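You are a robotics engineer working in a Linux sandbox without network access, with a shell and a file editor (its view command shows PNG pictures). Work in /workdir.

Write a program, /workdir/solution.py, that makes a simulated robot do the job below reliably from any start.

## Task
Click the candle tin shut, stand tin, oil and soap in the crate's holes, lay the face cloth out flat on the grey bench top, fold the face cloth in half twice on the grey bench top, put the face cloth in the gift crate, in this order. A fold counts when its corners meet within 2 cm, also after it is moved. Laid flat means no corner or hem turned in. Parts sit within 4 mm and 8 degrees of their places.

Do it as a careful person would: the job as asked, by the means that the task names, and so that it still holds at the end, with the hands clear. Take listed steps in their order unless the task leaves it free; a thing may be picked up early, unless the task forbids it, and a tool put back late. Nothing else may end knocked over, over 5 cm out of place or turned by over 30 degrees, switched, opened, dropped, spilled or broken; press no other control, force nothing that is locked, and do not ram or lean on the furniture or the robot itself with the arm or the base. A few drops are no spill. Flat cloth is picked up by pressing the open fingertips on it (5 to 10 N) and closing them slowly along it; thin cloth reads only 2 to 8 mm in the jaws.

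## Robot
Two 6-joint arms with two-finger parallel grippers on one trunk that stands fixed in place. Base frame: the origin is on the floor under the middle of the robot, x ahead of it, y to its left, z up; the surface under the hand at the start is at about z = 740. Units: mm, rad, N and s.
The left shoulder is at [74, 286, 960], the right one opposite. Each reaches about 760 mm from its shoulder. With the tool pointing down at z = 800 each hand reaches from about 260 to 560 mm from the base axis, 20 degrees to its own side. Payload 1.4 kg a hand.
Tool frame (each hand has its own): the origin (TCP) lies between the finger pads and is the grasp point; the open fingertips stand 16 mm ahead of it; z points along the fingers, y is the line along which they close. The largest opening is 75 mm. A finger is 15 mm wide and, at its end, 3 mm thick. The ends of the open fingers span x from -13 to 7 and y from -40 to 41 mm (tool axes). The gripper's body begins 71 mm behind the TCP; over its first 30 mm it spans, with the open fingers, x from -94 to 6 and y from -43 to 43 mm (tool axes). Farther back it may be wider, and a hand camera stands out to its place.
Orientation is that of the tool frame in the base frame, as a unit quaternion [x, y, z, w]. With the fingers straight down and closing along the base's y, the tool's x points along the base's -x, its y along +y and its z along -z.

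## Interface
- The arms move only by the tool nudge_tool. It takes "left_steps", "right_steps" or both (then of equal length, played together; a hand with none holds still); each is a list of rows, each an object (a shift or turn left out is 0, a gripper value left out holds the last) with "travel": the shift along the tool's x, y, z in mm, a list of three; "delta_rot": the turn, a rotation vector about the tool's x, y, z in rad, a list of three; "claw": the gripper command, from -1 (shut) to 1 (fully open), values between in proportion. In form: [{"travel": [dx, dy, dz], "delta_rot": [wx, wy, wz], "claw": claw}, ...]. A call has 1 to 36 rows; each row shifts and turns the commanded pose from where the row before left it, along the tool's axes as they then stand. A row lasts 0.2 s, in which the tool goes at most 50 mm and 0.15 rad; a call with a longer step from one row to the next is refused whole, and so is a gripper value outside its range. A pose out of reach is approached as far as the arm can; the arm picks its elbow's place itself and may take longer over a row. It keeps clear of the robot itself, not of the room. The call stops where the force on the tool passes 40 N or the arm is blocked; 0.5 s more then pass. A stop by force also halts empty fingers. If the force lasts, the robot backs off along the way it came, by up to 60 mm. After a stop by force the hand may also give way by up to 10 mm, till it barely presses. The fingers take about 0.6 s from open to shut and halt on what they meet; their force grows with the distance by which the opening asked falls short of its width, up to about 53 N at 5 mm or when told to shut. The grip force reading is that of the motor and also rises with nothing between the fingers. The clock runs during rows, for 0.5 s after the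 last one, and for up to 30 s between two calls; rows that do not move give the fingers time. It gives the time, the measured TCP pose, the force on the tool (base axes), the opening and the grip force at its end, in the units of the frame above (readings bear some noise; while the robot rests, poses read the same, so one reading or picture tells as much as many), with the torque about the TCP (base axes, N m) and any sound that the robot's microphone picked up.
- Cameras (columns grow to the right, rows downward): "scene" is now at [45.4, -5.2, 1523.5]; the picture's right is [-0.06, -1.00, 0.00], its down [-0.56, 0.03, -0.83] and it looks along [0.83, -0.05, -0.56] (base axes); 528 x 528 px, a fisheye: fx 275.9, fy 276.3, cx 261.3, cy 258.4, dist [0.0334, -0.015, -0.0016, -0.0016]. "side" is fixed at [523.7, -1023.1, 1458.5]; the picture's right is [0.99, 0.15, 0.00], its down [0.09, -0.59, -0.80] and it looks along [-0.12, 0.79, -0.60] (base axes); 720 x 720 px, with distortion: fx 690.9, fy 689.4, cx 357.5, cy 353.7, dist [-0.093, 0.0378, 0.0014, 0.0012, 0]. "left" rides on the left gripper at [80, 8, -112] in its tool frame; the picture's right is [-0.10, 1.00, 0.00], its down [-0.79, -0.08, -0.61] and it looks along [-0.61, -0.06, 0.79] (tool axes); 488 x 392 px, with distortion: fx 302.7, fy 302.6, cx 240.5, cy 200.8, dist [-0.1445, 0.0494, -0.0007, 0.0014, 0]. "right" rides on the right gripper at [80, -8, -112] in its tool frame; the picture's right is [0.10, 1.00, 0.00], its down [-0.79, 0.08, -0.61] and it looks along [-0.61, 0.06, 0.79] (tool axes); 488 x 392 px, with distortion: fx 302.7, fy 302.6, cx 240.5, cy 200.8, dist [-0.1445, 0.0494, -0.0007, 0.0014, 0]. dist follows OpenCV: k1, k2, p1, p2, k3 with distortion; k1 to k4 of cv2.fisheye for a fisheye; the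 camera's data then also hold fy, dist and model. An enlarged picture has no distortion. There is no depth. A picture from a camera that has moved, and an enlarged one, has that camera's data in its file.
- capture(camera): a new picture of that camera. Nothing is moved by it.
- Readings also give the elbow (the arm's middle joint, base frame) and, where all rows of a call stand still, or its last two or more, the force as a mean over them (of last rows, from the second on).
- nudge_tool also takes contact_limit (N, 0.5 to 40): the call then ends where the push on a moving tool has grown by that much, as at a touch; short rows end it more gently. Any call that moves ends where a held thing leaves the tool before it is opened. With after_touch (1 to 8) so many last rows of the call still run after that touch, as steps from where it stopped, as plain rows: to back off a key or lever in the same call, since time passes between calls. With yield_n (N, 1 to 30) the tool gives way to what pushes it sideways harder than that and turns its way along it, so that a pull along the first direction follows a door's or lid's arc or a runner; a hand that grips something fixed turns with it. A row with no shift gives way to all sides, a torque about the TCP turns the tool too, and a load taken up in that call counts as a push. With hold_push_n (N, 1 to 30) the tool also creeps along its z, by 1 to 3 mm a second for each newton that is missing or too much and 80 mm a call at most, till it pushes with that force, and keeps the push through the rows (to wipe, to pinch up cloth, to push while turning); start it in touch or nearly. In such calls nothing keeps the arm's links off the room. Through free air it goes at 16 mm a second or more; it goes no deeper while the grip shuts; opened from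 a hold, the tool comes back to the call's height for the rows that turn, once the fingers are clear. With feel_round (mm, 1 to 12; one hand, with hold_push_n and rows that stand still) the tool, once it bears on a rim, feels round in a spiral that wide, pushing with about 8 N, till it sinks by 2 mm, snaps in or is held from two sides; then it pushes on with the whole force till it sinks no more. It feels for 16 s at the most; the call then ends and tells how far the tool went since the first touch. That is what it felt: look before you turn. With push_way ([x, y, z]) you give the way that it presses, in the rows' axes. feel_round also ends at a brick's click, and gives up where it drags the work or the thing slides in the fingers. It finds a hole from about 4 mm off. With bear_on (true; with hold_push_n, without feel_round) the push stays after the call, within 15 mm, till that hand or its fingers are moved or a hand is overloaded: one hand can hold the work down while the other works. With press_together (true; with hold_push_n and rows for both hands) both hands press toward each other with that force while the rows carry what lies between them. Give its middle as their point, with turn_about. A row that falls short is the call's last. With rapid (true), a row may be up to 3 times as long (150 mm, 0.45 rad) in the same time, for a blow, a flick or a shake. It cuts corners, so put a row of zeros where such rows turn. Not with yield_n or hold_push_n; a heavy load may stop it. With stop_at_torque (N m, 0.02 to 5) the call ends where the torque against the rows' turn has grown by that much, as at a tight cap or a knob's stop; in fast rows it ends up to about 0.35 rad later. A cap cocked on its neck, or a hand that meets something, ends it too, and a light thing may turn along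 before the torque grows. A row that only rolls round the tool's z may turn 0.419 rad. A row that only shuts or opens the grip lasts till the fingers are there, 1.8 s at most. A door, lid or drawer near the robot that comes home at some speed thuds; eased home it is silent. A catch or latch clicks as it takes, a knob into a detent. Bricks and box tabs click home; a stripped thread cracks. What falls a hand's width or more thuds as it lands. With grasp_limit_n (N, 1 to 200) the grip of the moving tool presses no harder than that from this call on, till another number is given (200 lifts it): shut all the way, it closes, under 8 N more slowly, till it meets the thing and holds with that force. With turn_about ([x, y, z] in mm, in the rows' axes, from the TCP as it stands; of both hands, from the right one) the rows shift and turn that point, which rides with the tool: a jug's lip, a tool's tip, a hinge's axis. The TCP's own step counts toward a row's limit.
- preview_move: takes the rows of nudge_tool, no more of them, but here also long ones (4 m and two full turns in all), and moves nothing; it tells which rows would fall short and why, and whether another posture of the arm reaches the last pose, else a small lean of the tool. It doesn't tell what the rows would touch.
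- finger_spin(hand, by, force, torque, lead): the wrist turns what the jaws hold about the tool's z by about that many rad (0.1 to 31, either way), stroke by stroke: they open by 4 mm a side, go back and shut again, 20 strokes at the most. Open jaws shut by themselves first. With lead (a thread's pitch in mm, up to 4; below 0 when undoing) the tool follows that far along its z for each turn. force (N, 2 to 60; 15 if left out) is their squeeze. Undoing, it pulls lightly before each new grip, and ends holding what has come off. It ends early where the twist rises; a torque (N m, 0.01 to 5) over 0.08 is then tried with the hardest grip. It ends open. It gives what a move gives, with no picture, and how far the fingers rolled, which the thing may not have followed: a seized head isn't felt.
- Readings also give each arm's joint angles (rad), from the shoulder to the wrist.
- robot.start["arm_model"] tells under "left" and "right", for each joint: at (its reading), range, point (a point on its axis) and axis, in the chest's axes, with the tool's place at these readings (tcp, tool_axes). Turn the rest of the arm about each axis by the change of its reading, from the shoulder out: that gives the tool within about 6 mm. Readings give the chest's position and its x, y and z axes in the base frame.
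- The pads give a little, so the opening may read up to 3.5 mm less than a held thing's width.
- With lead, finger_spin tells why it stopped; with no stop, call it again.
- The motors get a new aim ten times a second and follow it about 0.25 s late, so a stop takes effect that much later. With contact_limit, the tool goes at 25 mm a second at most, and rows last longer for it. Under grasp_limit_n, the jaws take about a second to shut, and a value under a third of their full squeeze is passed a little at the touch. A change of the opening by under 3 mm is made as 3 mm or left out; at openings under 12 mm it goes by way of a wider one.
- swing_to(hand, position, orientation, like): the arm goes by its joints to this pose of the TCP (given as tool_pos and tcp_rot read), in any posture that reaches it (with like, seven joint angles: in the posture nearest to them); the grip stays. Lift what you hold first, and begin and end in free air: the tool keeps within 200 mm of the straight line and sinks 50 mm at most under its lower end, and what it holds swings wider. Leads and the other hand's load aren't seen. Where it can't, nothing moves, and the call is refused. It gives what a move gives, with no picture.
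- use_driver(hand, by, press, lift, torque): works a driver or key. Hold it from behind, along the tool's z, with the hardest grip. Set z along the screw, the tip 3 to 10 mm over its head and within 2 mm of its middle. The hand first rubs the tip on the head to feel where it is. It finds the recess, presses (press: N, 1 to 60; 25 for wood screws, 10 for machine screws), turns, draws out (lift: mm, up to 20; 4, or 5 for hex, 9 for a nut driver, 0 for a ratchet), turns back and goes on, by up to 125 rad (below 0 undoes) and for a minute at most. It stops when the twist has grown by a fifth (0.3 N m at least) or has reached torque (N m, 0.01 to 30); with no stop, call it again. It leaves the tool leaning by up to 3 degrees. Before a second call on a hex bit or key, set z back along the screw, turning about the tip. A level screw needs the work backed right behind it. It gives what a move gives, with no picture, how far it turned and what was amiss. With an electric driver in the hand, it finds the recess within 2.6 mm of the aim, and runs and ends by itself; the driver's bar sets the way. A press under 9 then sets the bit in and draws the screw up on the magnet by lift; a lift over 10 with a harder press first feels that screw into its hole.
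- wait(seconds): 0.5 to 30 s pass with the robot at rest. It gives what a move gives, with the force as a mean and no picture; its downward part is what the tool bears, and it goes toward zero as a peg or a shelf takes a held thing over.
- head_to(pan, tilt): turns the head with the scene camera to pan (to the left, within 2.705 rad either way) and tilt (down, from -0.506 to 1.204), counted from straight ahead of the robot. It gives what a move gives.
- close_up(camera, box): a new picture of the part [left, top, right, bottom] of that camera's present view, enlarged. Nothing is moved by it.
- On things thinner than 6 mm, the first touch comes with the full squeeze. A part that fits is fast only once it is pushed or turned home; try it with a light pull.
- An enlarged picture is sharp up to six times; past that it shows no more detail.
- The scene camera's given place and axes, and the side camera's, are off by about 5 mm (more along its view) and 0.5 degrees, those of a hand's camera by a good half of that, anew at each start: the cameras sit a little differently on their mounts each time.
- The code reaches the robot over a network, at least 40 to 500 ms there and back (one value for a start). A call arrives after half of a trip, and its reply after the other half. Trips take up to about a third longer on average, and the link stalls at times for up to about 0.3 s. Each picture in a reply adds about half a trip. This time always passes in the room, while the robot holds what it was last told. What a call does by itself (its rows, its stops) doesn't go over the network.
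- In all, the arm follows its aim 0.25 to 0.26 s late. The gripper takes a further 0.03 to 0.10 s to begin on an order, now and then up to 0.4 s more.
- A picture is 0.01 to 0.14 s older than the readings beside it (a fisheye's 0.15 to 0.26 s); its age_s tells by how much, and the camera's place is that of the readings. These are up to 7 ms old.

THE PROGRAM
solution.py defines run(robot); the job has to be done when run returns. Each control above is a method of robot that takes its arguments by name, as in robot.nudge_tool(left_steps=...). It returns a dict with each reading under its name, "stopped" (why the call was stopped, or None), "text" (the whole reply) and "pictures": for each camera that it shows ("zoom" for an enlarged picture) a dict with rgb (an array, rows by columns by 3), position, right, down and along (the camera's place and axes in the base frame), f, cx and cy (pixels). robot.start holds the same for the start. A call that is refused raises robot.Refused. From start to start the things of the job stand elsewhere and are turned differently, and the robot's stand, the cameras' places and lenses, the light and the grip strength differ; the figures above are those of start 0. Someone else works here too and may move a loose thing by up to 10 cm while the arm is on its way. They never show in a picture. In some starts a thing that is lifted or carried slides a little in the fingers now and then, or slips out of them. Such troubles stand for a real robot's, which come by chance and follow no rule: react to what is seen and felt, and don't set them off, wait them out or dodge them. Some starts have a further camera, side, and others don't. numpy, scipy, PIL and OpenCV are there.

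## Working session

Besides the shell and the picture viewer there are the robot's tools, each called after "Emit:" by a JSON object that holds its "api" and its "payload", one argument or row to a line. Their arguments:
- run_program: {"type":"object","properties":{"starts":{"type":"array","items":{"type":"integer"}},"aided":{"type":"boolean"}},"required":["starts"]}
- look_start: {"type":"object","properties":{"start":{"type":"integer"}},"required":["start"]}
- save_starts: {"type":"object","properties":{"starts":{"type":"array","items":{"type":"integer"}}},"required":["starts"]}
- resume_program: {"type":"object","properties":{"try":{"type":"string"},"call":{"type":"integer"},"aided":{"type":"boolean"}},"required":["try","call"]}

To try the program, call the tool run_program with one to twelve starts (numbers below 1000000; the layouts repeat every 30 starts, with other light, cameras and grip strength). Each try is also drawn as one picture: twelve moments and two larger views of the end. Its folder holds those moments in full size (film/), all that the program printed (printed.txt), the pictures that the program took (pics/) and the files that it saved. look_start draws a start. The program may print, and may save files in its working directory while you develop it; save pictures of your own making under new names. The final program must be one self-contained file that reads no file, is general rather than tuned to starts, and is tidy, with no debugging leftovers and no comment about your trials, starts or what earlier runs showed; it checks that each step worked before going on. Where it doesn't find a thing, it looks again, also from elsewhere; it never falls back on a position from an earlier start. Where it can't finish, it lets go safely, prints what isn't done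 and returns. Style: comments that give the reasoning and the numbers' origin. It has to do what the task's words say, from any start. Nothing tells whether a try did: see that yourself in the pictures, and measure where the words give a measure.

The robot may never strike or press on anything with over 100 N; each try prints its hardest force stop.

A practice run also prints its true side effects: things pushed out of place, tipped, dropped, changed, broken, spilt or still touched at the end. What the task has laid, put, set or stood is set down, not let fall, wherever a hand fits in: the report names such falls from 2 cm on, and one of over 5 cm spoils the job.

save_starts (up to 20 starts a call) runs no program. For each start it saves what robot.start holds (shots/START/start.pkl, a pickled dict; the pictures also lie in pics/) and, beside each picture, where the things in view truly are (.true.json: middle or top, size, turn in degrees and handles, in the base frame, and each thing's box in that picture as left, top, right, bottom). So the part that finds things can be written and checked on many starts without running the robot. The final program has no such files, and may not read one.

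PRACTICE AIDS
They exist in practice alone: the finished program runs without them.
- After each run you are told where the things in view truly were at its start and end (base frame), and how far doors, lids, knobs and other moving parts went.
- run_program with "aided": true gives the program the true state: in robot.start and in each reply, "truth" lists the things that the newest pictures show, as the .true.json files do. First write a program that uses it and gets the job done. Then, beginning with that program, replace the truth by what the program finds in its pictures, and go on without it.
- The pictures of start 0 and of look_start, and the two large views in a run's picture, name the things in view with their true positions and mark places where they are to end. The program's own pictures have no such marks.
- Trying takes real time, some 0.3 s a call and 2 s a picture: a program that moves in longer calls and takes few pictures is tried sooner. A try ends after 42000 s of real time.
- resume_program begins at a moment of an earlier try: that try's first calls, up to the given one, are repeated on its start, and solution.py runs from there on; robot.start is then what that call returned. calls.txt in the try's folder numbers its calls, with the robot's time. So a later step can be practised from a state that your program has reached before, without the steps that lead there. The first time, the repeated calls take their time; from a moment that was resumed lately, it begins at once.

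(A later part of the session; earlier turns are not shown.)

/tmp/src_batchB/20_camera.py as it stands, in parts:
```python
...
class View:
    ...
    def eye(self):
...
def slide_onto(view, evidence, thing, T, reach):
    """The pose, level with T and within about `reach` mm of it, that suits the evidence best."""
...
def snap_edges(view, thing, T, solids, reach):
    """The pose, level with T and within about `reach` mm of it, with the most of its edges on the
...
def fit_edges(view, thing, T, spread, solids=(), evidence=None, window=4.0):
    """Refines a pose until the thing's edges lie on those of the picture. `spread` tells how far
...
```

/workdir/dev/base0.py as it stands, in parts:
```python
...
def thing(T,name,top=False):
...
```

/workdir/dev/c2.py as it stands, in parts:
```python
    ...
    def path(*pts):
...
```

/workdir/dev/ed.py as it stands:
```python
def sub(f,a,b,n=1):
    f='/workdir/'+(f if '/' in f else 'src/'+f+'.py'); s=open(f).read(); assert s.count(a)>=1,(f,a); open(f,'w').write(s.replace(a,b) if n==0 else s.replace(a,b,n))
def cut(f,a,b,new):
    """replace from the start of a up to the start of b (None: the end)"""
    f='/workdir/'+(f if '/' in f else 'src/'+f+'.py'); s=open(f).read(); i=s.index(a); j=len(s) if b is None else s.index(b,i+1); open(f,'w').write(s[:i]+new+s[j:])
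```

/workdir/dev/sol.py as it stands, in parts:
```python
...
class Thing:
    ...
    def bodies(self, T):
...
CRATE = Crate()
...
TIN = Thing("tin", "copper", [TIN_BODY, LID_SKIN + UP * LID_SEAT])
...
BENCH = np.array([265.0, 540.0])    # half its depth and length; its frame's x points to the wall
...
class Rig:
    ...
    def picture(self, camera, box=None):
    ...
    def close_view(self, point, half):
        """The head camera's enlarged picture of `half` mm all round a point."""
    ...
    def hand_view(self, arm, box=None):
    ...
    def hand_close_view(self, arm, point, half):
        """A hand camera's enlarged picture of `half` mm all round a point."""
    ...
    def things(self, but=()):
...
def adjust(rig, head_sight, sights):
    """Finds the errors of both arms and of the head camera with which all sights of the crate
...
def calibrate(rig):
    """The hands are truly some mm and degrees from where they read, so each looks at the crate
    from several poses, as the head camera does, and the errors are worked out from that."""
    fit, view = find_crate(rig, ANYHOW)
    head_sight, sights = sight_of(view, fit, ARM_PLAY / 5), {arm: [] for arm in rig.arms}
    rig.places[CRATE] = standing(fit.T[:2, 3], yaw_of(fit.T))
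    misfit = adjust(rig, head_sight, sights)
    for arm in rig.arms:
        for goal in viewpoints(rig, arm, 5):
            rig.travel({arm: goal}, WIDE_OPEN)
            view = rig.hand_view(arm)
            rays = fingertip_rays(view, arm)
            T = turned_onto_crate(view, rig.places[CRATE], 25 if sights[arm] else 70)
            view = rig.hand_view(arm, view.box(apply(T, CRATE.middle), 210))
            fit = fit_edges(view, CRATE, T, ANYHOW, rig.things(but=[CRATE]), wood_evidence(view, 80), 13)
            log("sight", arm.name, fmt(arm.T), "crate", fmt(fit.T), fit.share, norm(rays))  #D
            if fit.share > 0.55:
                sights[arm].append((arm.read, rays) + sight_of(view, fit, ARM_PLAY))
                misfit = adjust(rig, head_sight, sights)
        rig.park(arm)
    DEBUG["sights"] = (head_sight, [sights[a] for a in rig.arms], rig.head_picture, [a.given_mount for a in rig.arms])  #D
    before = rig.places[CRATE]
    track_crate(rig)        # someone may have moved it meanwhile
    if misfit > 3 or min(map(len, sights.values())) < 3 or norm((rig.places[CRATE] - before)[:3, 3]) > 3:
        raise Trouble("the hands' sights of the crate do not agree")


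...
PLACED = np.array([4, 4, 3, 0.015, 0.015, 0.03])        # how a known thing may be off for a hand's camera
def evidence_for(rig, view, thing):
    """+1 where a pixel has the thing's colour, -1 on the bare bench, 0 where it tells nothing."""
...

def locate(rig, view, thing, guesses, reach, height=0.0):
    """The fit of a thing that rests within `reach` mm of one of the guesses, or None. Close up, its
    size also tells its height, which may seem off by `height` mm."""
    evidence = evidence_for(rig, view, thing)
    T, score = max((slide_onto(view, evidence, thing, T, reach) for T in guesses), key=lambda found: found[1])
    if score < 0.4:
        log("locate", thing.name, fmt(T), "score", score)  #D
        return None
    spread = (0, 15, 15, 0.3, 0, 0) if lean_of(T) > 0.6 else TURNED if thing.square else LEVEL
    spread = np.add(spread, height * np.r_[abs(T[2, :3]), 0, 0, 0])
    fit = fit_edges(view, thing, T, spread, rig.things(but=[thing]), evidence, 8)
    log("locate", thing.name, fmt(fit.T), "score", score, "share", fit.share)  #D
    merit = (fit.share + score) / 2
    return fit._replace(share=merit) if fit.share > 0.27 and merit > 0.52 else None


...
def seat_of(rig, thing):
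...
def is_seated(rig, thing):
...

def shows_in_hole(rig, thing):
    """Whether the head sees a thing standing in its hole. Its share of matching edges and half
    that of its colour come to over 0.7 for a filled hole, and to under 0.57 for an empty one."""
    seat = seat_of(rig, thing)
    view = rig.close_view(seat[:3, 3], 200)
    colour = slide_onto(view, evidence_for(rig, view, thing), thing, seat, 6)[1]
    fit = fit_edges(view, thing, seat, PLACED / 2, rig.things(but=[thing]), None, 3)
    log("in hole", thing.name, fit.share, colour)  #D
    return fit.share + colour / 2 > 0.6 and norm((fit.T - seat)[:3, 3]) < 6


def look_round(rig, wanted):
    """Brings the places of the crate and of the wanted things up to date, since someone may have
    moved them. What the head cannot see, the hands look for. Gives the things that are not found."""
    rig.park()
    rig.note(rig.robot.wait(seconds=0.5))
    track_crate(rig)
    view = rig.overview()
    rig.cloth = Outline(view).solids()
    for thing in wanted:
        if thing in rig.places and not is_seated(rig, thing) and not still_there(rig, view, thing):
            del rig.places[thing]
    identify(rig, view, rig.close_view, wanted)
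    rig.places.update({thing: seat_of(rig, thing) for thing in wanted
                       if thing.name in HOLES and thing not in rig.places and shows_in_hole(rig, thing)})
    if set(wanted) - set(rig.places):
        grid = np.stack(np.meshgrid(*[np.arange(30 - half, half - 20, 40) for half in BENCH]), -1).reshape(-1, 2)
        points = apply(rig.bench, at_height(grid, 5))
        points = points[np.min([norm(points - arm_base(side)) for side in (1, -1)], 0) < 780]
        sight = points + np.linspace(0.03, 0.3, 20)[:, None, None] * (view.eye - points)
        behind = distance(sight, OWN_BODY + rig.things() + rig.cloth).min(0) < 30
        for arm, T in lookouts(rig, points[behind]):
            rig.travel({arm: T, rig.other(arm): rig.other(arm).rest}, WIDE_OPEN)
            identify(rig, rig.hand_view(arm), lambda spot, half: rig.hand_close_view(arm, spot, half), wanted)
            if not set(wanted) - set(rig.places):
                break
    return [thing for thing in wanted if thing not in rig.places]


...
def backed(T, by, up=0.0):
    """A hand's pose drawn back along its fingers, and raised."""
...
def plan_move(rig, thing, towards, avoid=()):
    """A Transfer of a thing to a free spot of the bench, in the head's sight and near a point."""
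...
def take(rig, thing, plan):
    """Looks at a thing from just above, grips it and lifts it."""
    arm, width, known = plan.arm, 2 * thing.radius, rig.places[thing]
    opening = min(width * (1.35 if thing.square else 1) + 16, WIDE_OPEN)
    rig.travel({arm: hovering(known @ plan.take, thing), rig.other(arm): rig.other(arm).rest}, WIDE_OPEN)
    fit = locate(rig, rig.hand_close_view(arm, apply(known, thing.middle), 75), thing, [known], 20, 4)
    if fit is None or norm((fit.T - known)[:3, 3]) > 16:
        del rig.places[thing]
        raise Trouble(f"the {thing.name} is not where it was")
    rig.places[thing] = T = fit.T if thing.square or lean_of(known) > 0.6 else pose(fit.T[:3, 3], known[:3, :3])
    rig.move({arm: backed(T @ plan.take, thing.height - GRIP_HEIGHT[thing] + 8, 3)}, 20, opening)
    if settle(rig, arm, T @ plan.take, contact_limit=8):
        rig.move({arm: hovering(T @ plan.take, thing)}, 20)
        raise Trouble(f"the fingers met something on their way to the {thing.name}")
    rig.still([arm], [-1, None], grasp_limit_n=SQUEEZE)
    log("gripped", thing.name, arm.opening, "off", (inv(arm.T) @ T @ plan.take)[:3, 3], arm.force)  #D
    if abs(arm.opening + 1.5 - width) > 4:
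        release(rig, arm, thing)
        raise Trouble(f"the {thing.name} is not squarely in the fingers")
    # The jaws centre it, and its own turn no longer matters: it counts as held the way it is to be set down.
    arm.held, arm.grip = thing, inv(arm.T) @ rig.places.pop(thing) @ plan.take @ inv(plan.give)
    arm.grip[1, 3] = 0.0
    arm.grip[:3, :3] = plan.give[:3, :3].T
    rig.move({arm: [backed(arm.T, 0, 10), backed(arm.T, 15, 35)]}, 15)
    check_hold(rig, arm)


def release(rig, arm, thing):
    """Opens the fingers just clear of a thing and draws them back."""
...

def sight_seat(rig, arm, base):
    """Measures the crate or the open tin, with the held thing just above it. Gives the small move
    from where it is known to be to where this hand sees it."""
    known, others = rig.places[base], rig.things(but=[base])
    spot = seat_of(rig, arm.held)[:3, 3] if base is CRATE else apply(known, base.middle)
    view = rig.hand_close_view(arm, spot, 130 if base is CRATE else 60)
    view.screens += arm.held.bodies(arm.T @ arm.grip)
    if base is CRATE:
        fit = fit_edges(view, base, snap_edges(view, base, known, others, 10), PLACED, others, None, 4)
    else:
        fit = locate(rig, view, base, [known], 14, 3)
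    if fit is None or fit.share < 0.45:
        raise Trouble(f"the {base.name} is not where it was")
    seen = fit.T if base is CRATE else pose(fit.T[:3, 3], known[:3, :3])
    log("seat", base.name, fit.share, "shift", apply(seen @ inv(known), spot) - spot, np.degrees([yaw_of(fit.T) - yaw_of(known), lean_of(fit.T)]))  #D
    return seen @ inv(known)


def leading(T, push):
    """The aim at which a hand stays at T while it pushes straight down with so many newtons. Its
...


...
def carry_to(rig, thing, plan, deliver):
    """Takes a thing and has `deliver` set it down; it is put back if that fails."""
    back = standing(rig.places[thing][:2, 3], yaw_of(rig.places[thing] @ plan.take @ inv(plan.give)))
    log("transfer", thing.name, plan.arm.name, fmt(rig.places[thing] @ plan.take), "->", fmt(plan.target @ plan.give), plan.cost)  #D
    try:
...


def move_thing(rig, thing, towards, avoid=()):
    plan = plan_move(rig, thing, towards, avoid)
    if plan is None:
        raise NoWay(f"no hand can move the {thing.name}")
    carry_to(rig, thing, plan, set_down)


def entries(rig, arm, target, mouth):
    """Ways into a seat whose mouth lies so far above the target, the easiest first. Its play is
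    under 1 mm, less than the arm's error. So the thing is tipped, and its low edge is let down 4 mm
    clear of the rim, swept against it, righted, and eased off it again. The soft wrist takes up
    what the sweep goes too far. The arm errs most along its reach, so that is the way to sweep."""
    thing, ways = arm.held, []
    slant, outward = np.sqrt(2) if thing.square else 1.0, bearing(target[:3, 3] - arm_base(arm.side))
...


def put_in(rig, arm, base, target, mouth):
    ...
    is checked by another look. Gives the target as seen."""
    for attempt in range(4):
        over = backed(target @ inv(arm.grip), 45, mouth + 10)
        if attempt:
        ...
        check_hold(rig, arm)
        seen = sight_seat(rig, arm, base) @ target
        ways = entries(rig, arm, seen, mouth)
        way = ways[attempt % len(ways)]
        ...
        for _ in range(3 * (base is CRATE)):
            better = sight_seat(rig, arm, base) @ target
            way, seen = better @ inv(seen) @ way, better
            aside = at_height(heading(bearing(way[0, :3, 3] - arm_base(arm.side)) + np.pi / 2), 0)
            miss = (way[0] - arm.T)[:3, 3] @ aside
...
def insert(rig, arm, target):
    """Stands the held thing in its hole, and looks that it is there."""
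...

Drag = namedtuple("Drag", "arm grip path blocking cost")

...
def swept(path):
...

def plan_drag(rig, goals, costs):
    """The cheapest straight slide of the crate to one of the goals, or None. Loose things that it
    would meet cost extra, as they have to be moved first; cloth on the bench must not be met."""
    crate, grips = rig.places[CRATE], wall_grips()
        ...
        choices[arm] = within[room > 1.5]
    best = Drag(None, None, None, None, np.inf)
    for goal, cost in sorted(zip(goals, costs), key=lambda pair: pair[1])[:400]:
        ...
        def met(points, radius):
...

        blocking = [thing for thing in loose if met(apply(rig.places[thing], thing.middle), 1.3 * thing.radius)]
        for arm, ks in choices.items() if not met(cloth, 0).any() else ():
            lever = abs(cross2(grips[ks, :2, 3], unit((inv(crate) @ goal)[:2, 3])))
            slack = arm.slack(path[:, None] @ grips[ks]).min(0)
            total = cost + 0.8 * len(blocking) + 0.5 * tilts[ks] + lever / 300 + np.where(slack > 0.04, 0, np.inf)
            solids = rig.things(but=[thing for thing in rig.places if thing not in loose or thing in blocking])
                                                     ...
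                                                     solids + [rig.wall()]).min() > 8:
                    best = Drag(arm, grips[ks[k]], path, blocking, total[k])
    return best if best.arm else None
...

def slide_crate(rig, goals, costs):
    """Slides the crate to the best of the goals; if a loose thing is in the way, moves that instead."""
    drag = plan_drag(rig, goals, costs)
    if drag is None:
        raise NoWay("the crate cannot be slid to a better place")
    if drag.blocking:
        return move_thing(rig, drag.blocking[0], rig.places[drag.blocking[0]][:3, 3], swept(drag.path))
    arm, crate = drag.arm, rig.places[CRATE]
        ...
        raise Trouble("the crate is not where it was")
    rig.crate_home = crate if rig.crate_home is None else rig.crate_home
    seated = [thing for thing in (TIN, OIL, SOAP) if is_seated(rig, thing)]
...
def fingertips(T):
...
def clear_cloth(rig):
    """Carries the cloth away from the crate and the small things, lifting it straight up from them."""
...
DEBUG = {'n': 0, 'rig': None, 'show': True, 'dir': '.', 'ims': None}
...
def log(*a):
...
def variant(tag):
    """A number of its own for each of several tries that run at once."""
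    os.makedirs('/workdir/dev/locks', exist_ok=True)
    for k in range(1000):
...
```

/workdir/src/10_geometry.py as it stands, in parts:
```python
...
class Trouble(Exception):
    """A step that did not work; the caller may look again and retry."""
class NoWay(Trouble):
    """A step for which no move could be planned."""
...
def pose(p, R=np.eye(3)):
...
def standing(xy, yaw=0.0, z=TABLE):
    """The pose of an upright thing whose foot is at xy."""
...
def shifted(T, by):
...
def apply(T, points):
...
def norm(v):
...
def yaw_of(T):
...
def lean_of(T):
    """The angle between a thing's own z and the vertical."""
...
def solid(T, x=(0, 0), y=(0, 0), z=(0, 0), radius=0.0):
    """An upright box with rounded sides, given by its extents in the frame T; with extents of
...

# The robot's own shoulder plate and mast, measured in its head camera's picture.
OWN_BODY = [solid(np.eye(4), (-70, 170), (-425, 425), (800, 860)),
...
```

```bash
cd /workdir; python3 - <<'E'
import sys; sys.path.insert(0,'/workdir/dev')
from ed import *
sub('10_geometry',"shoulder plate and mast, measured in its head camera's picture.","shoulder plate and mast, measured in pictures from above and from the side.")
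# calibration: leave out a false sight
sub('40_survey','''    DEBUG["sights"] =''','''    if misfit > 0.55:       # twice the usual: one of the sights is false
        rests = [{arm: [sight for sight in sights[arm] if sight is not odd] for arm in sights} for odd in sum(sights.values(), [])]
        misfit = adjust(rig, head_sight, min(rests, key=lambda rest: adjust(rig, head_sight, rest)))
    DEBUG["sights"] =''')
# lenient fit where the thing is expected
sub('45_finding','def locate(rig, view, thing, guesses, reach, height=0.0):','def locate(rig, view, thing, guesses, reach, height=0.0, least=0.52):')
sub('45_finding','and merit > 0.52 else None','and merit > least else None')
sub('50_placing','apply(known, thing.middle), 75), thing, [known], 20, 4)','apply(known, thing.middle), 75), thing, [known], 20, 4, 0.42)')
cut('45_finding','def shows_in_hole','def look_round','''def shows_in_hole(rig, thing):
    """Whether the head sees a thing standing in its hole. Blue and green tell that by themselves.
    Copper is much like the wood, so there its share of matching edges and half that of its colour
    are added: they come to over 0.7 for a filled hole, and to under 0.57 for an empty one."""
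    seat = seat_of(rig, thing)
    view = rig.close_view(seat[:3, 3], 200)
    found, colour = slide_onto(view, evidence_for(rig, view, thing), thing, seat, 9)
    fit = fit_edges(view, thing, seat, PLACED / 2, rig.things(but=[thing]), None, 3)
    log("in hole", thing.name, fit.share, colour, (found - seat)[:3, 3])  #D
    if thing is not TIN and colour > 0.33:
        return norm((found - seat)[:3, 3]) < 7
    return fit.share + colour / 2 > 0.6 and norm((fit.T - seat)[:3, 3]) < 6


''')
cut('50_placing','def sight_seat','def leading','''def sight_base(rig, arm, base, spot, guess=np.eye(4)):
    """Measures the crate or the open tin from close by. Gives the small move from where it is known
    to be to where this hand sees it, for which `guess` is a first try, and how well that fits."""
    known, others = rig.places[base], rig.things(but=[base]) + rig.cloth * (arm.held is None)
    view = rig.hand_close_view(arm, spot, 130 if base is CRATE else 60)
    view.screens += arm.held.bodies(arm.T @ arm.grip) if arm.held else []
    if base is CRATE:
        fit = max([fit_edges(view, base, snap_edges(view, base, guess @ known, others, reach), PLACED, others, None, 4)
                   for reach in (5, 10, 20)], key=lambda fit: fit.share - 0.01 * norm((fit.T - guess @ known)[:3, 3]))
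    else:
        fit = locate(rig, view, base, [known], 14, 3)
    if fit is None:
        return guess, 0.0
    seen = fit.T if base is CRATE else pose(fit.T[:3, 3], known[:3, :3])
    log("seat", base.name, fit.share, "shift", apply(seen @ inv(known), spot) - spot, np.degrees([yaw_of(fit.T) - yaw_of(known), lean_of(fit.T)]))  #D
    return seen @ inv(known), fit.share


''')
sub('50_placing','''        seen = sight_seat(rig, arm, base) @ target
''','''        shift, share = sight_base(rig, arm, base, spot)
        if share < 0.45:
            raise Trouble(f"the {base.name} is not where it was")
        seen = shift @ target
''')
sub('50_placing','''    for attempt in range(4):
        over = backed(target''','''    spot = target[:3, 3] if base is CRATE else apply(rig.places[base], base.middle)
    for attempt in range(4):
        over = backed(target''')
sub('50_placing','''            better = sight_seat(rig, arm, base) @ target
            way, seen = better @ inv(seen) @ way, better
''','''            better, fit = sight_base(rig, arm, base, spot, shift)
            if fit < min(share - 0.08, 0.72):       # from so near, too little of the crate may show
                break
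            way, seen = better @ target @ inv(seen) @ way, better @ target
''')
sub('50_placing','''    release(rig, arm, thing)
    view, others = rig.hand_close_view(arm, apply(seen''','''    seen = shifted(seen, (arm.T @ arm.grip - seen)[:3, 3] * (1, 1, 0))      # the sweep may have dragged the crate
    release(rig, arm, thing)
    view, others = rig.hand_close_view(arm, apply(seen''')
cut('50_placing','    back = standing(rig.places[thing][:2, 3]','    log("transfer"','''    inside = np.r_[BENCH - thing.radius - 6, 0]
    spot = apply(rig.bench, np.clip(apply(inv(rig.bench), rig.places[thing][:3, 3]), -inside, inside))
    back = standing(spot[:2], yaw_of(rig.places[thing] @ plan.take @ inv(plan.give)))
''')
sub('50_placing','it is put back if that fails."""','if that fails it is put back, wholly on the bench."""')
cut('50_placing','def move_thing','def entries','''def move_thing(rig, thing, towards, avoid=()):
    """Moves a thing nearer to a point; or, if no hand gets at it, one of its neighbours away from it."""
    place = rig.places[thing]
    gaps = {other: norm((T - place)[:2, 3]) for other, T in rig.places.items() if other is not CRATE and not is_seated(rig, other)}
    for other in sorted(gaps, key=gaps.get):
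        around = [solid(place, z=(-10, 100), radius=125)] * (other is not thing)
        plan = gaps[other] < 140 and plan_move(rig, other, towards, list(avoid) + around)
        if plan:
            return carry_to(rig, other, plan, set_down)
    raise NoWay(f"no hand can move the {thing.name}")


''')
# wall grip by the hand's own sight
cut('52_crate','    view = rig.hand_view(arm)\n','    rig.crate_home = crate if','''    shift, share = sight_base(rig, arm, CRATE, fingertips(T))
    if share < 0.35:
        raise Trouble("the crate is not where it was")
    T = shifted(T, (shift @ T - T)[:3, 3] * (1, 1, 0))
''')
# the cloth as something that may be moved out of a slide's way
sub('52_crate','''def plan_drag(rig, goals, costs):
    """The cheapest straight slide of the crate to one of the goals, or None. Loose things that it
    would meet cost extra, as they have to be moved first; cloth on the bench must not be met."""''','''def plan_drag(rig, goals, costs, clearing=np.inf):
    """The cheapest straight slide of the crate to one of the goals, or None. Loose things that it
    would meet cost extra, as they have to be moved first, and cloth on the bench costs `clearing`."""''')
cut('52_crate','        blocking = [thing for thing in loose if met(','            lever = abs(','''        blocking = [thing for thing in loose if met(apply(rig.places[thing], thing.middle), 1.3 * thing.radius)]
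        cloth_met = met(cloth, 0).any()
        cost += 0.8 * len(blocking) + (clearing if cloth_met else 0)
        for arm, ks in choices.items() if cost < best.cost else ():
''')
sub('52_crate','total = cost + 0.8 * len(blocking) + 0.5','total = cost + 0.5')
sub('52_crate','path, blocking, total[k])','path, blocking, cloth_met, total[k])')
sub('52_crate','"arm grip path blocking cost"','"arm grip path blocking cloth_met cost"')
sub('52_crate','Drag(None, None, None, None, np.inf)','Drag(None, None, None, None, None, np.inf)')
sub('52_crate','''def slide_crate(rig, goals, costs):
    """Slides the crate to the best of the goals; if a loose thing is in the way, moves that instead."""
    drag = plan_drag(rig, goals, costs)''','''def slide_crate(rig, goals, costs, clearing=np.inf):
    """Slides the crate to the best of the goals; if something is in the way, moves that instead."""
    drag = plan_drag(rig, goals, costs, clearing)''')
sub('52_crate','''    if drag.blocking:
''','''    if drag.cloth_met:
        return clear_cloth(rig, swept(drag.path))
    if drag.blocking:
''')
E
grep -n "def box" -A6 src/20_camera.py; grep -n "def look_at_cloth" -A26 src/55_cloth_sight.py; grep -n "def solids" -A16 src/55_cloth_sight.py
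```

```text
85:    def box(self, point, half):
86-        """The part of the picture, of the picture's own shape, with `half` mm to both sides of a point."""
87-        reach = min(half * self.scale(point) / self.size[0], 0.49) * self.size
88-        centre = np.clip(self.pixels(point), reach + 1, self.size - reach - 1)
89-        return np.r_[centre - reach, centre + reach]
90-
91-    def within(self, pixels, margin=3):
135:def look_at_cloth(rig, layers=1, floor=TABLE):
136-    """The cloth's outline, with both arms out of the way."""
137-    rig.park()
138-    rig.note(rig.robot.wait(seconds=0.5))
139-    rough = Outline(rig.overview())
140-    low, high = rough.rim.min(0), rough.rim.max(0)
141-    outline = Outline(rig.close_view(at_height((low + high) / 2, TABLE), norm(rough.rim - (low + high) / 2).max() + 45),
142-                      layers, floor)
143-    rig.cloth = outline.solids()
144-    show_cloth(rig, outline)  #D
145-    return outline
146-
147-
148-def lying_corner(view, guess, ahead, aside, top=LAYER):
149-    """Where a corner that lies on the bench is, within 25 mm of a guess. `ahead` and `aside` point out
150-    of the cloth across its two edges, and `top` is its thickness. A hidden edge stays as guessed."""
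151-    mask, corner, steps = cloth_mask(view), np.array(guess, float), np.arange(-25, 25, 0.5)
152-    for out, along in ((ahead, aside), (aside, ahead)) * 2:
153-        # An edge that faces the camera shows its foot against the bench, one that faces away its top.
154-        z = TABLE + (1.0 if (view.eye[:2] - corner) @ out > 0 else top)
155-        across = corner - np.arange(6, 34, 3)[:, None, None] * along + steps[:, None] * out
156-        pixels = view.pixels(at_height(across, z))
157-        cloth = view.sample(mask, pixels) > 0.5
158-        bench = (view.sample(view.screened, pixels) == 0) & view.within(pixels) & ~cloth
159-        ends = [np.nonzero(row)[0][-1] for row in cloth if row.any()]
160-        ends = [k for k, row in zip(ends, bench[cloth.any(1)]) if row[k + 1:k + 7].sum() == 6]
161-        if len(ends) >= 3:
57:    def solids(self):
58-        """Boxes round five slices of it: a low skirt each, and a core as high as a loose heap."""
59-        _, size, yaw = cv2.minAreaRect(self.rim.astype(np.float32))
60-        frame = standing(self.centre, np.radians(yaw + 90 * (size[1] > size[0])))
61-        x, y, _ = apply(inv(frame), at_height(self.rim, TABLE)).T
62-        cuts, boxes = np.linspace(x.min(), x.max(), 6), []
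63-        for low, high in zip(cuts, cuts[1:]):
64-            across = y[(x >= low - 1) & (x <= high + 1)]
65-            boxes.append(solid(frame, (low, high), (across.min(), across.max()), (0, 16)))
66-            if np.ptp(across) > 36:
67-                boxes.append(solid(frame, np.clip((low, high), cuts[0] + 15, cuts[-1] - 15),
68-                                   (across.min() + 15, across.max() - 15), (0, 45)))
69-        return boxes
70-
71-    def along(self, first, last):
72-        return self.rim[np.arange(first, last + 1) % len(self.rim)]
73-
```

```bash
cd /workdir; cat runs/038_start80/printed.txt runs/039_start80/printed.txt; cat dev/try.py; python3 dev/g5.py 037 | cut -c1-220; sed -n 162,206p src/55_cloth_sight.py; grep -n "^def solid" -A10 src/10_geometry.py
```

```text
start [[-38, -15, 6], [-42, -13, 11], [-51, -9, 16], [-52, -20, 24]] S 15 tip None None [568.0, -362.0]
right [ 559.2 -431.9  790.1] [-21.4  22.9  -0. ] 7.920100250408296
pressed [[-38, -15, 6], [-42, -13, 12], [-51, -9, 17], [-53, -21, 24]] S 16 tip [-83, -49] [-3, 1, 1] [568.0, -362.0]
over -3 [[-2, -22, 9], [-2, -19, 16], [-5, -12, 23], [-10, -25, 29]] S 13 tip [-38, -37] [-4, 4, 4] [568.0, -362.0]
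over 5 [[-2, -22, 8], [-2, -18, 17], [-3, -8, 26], [-5, -19, 32]] S 14 tip [-31, -31] [-4, 5, 3] [569.0, -362.0]
over 13 [[-1, -21, 8], [-2, -18, 18], [-3, -8, 33], [-4, -17, 38]] S 13 tip [-24, -25] [-4, 5, 3] [569.0, -362.0]
lifted [[-2, -22, 8], [-2, -18, 18], [-3, -8, 32], [-2, -18, 39]] S 14 tip [-12, -8] [-2, 1, -1] [569.0, -362.0]
end [[-2, -22, 8], [-2, -18, 18], [-3, -8, 32], [-2, -18, 39]] S 14 tip None None [569.0, -362.0]
start [[-38, -15, 6], [-42, -13, 11], [-51, -9, 16], [-52, -20, 24]] S 15 tip None None [568.0, -362.0]
right [ 559.2 -414.4  790.1] [-1.9 22.9 -0. ] 10.407827678487184
pressed [[-38, -15, 7], [-42, -13, 13], [-53, -9, 18], [-54, -21, 24]] S 17 tip [-96, -60] [0, 1, 2] [568.0, -362.0]
over -20 [[-18, -20, 7], [-21, -18, 14], [-32, -14, 20], [-35, -27, 24]] S 18 tip [-71, -61] [-5, 3, 4] [569.0, -362.0]
over -5 [[-4, -14, 8], [-4, -11, 15], [-14, -6, 20], [-19, -19, 25]] S 16 tip [-52, -51] [-4, 4, 5] [569.0, -362.0]
over 2 [[-4, -14, 8], [-4, -11, 15], [-10, -4, 21], [-14, -17, 27]] S 13 tip [-47, -47] [-1, 4, 5] [569.0, -362.0]
over 9 [[-2, -18, 10], [-2, -13, 17], [-7, -4, 24], [-11, -15, 29]] S 15 tip [-41, -41] [-4, 5, 5] [569.0, -362.0]
lifted [[-2, -19, 11], [-3, -13, 19], [-6, -4, 25], [-4, -14, 32]] S 16 tip [-37, -33] [0, 0, -2] [569.0, -362.0]
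end [[-2, -19, 11], [-3, -13, 19], [-6, -4, 25], [-4, -14, 32]] S 16 tip None None [569.0, -362.0]
IDX=[0, 3, 2, 1]
ARGS=56.,22,4.,(-20,-5,2,9)
run tilt yaw | S | rel before (L1 L2 L3) | rel after | L4-tip before, after | z after | est after
66  14 -54 |  16  19 |   2   7   9   9  15   4 |  16 -10  12  -1  14   3 |  90  63  81  68 |   5   8  14  26 |   7  -3   5  -2  13  -3  15   2
68  29  37 |  16  24 |  10  -1  12   2  15  -5 |  18  -7  14  -3  20 -13 |  87  75  88  87 |   3  12  17  27 |   3  -8   7  -9  14 -17  17   1
68  40  22 |  14  22 |   1   6   4   4  12  -2 |   0  12   2   4  12  -6 |  95  68 101  67 |   4   9  16  23 |   1  -6   5  -6   8 -11  11   4
72  29  10 |  13  17 |   7   6   5   3  -5  10 |  11  13  11   3   1   8 |  95  64  93  43 |   7  11  16  26 |   2   1   0  -8   9   4  12  11
72  29  -2 |  16  18 |  14   0  15  -5  11  -1 |  13 -13  11  -9  14 -11 |  98  47  81  58 |   4  10  19  20 |  14 -53  14 -59  15 -11  15   1
73  29  53 |  15  14 |  15  -1  13  -1  12   3 |  12  -5  12  -8  13  -3 |  88  72  98  68 |   3  10  15  25 |  10 -11   9 -15  13  -5  13   1
73  29  62 |  18  45 |  18  -1  12  -4  15  -7 |  41 -18  20  -6  21  -9 |  89  74  70  73 |   9  10  17  19 |   9 -10   5 -15  31 -18  36  -5
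80  29 -48 |  21  15 |   2  21   3  13  14   5 |   5  14   7  10  11   1 |  93  58  96  46 |   6  11  16  24 |   1   9   0  -2  13  -1  14  12
80  29 -45 |  17  20 |   6  15   1   2   9  -2 |   5  16   9  -3  12  -3 |  91  68  74  67 |   4   9  15  24 |   4  10   3 -12  10  -7  12  13
82  14 -58 |  31  37 |   7  -4  -3  10  25  -3 |  14 -17   3  -4  29 -23 |  92  71  78  72 |   3  10   8  22 |   5 -17   0  -7  24  -9  26   0
82  14 -48 |  15  22 |  -1   6   1   7  14   3 |   8  -2  11  -1  22   0 |  94  69  44  75 |   4  11  18  23 |   4 -11   2  -5  17  -4  19   2
84  40 -11 |  13  26 |  10   3  11   1  12  -4 |  20  -6  22 -13  14 -10 |  87  69  74  70 |   6  11  16  19 |   1  -6   7  -7  20 -13  22  -1
88  14 -76 |  20  18 |  20  -4  17  -6  10  -6 |   7   1  14 -10  12 -13 |  86  73  67  75 |   3  10  15  25 |   9 -10   9 -16  10 -19  11   1
88  14 -76 |  16  25 |  13   1  10  -4  11 -12 |  19 -10  11  -5  19 -16 |  91  73  51  87 |  13  14  17  18 |   8  -8   7 -21  16 -24  19   1
95  14 -18 |  14  21 |  13   0  11   0  10 -10 |   6   6   8  -5   8 -15 |  90  71  85  69 |   5  10  16  18 |   5  -9   5 -13   8 -24   8   3
95  14  -8 |  13  18 |   3  -1   6  -2   7 -11 |   7   0   9  -7  12 -14 |  93  71  83  76 |   3  11  16  22 |   0  -8   5 -13   9 -17  11   2
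before   8   4   8   2  10  -2 sd   6   7   5   5   5   6
after  10   1  11  -3  13  -7 sd   6  10   4   6   5   7
diff   2  -4   2  -5   3  -5 sd   7   8   5   4   3   3
            corner += out * np.percentile(steps[ends], 70)      # of staggered layers, the outermost
    return corner


def top_corner(view, envelope, ahead, aside, top):
    """The corner of a stack's top layer, which lies `top` above the bench and up to 40 mm within
    the corner of the whole stack. It is evenly lit, and shades what lies beside it."""
    shade, corner, steps = np.log(view.rgb[..., 0] + 8), np.array(envelope, float), np.arange(-40, 14, 0.25)
    for (out, along), first in zip(((ahead, aside), (aside, ahead)) * 2, (30, 12, 7, 7)):
        corner += out * ((envelope - corner) @ out)
        across = corner - np.arange(first, first + 14)[:, None, None] * along + steps[:, None] * out
        profile = gaussian_filter1d(np.median(view.sample(shade, view.pixels(at_height(across, TABLE + top))), 0), 1.5)
        drops = np.nonzero(profile[:-8] - profile[8:] > 0.05)[0]
        if len(drops):
            corner += out * steps[drops[0] + 7]
    return corner


def overhead(rig, arm, point, beside):
    """The pose that puts a hand's camera as nearly straight above a point as the arm reaches, with
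    the point showing above the fingertips, and how far off the vertical that is; or None."""
    rng, n = np.random.default_rng(5), 12000
    way, off = bearing(point - arm_base(arm.side)), 260 * rng.uniform(0, 1, n) ** 2
    R = tool(way + rng.uniform(-2.1, 2.1, n), rng.uniform(-0.6, 0.5, n), rng.uniform(-0.8, 0.8, n))
    T = pose(point + at_height(-off[:, None] * heading(way), 230) - R @ arm.mount[:3, 3], R)
    across, down, along = apply(inv(T @ arm.mount), [point])[:, 0].T
    good = (abs(across / along) < 0.4) & (abs(down / along + 0.36) < 0.07) & (arm.slack(T) > 0.1)
    T, off = T[good], off[good]
    for k in np.argsort(off / 15 + abs(arm.joints(T) - arm.joints(arm.T)).max(-1))[:80]:
        if rig.room(arm, T[k], None, beside) > 20:
            return T[k], off[k]
    return None, np.inf


def look_down(rig, points):
    """The hand cameras' views of a point for each given arm. From straight above, no layer hides
    one that sticks out beneath it, and their heights don't matter."""
    goals = {arm: arm.rest for arm in rig.arms}
    for arm, point in points.items():
        goals[arm], off = overhead(rig, arm, point, goals[rig.other(arm)])
        log("look down", arm.name, off)  #D
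        if goals[arm] is None:
            raise Trouble("no hand can look at the cloth's corner")
    rig.travel(goals)
    return [rig.hand_close_view(arm, point, 115) for arm, point in points.items()]
224:def solid(T, x=(0, 0), y=(0, 0), z=(0, 0), radius=0.0):
225-    """An upright box with rounded sides, given by its extents in the frame T; with extents of
226-    zero in x and y it is a cylinder."""
227-    centre = apply(T, [np.mean(x), np.mean(y), 0])
228-    return np.array([centre[0], centre[1], yaw_of(T), (x[1] - x[0]) / 2, (y[1] - y[0]) / 2, radius,
229-                     centre[2] + z[0], centre[2] + z[1]])
230-
231-
232-def distance(points, solids):
233-    """From each point to the nearest of the solids; below zero inside one."""
234-    nearest = np.full(points.shape[:-1], 1e4)
```

```bash
cd /workdir; ls; wc -l src/*
```

```text
dbg
dev
pics
runs
shots
solution.py
src
start0
   263 src/10_geometry.py
    93 src/15_things.py
   313 src/20_camera.py
   331 src/30_robot.py
   176 src/40_survey.py
   166 src/45_finding.py
   336 src/50_placing.py
   140 src/52_crate.py
   206 src/55_cloth_sight.py
   266 src/60_cloth_moves.py
   178 src/65_laying.py
   214 src/70_folding.py
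   155 src/80_job.py
  2837 total
```

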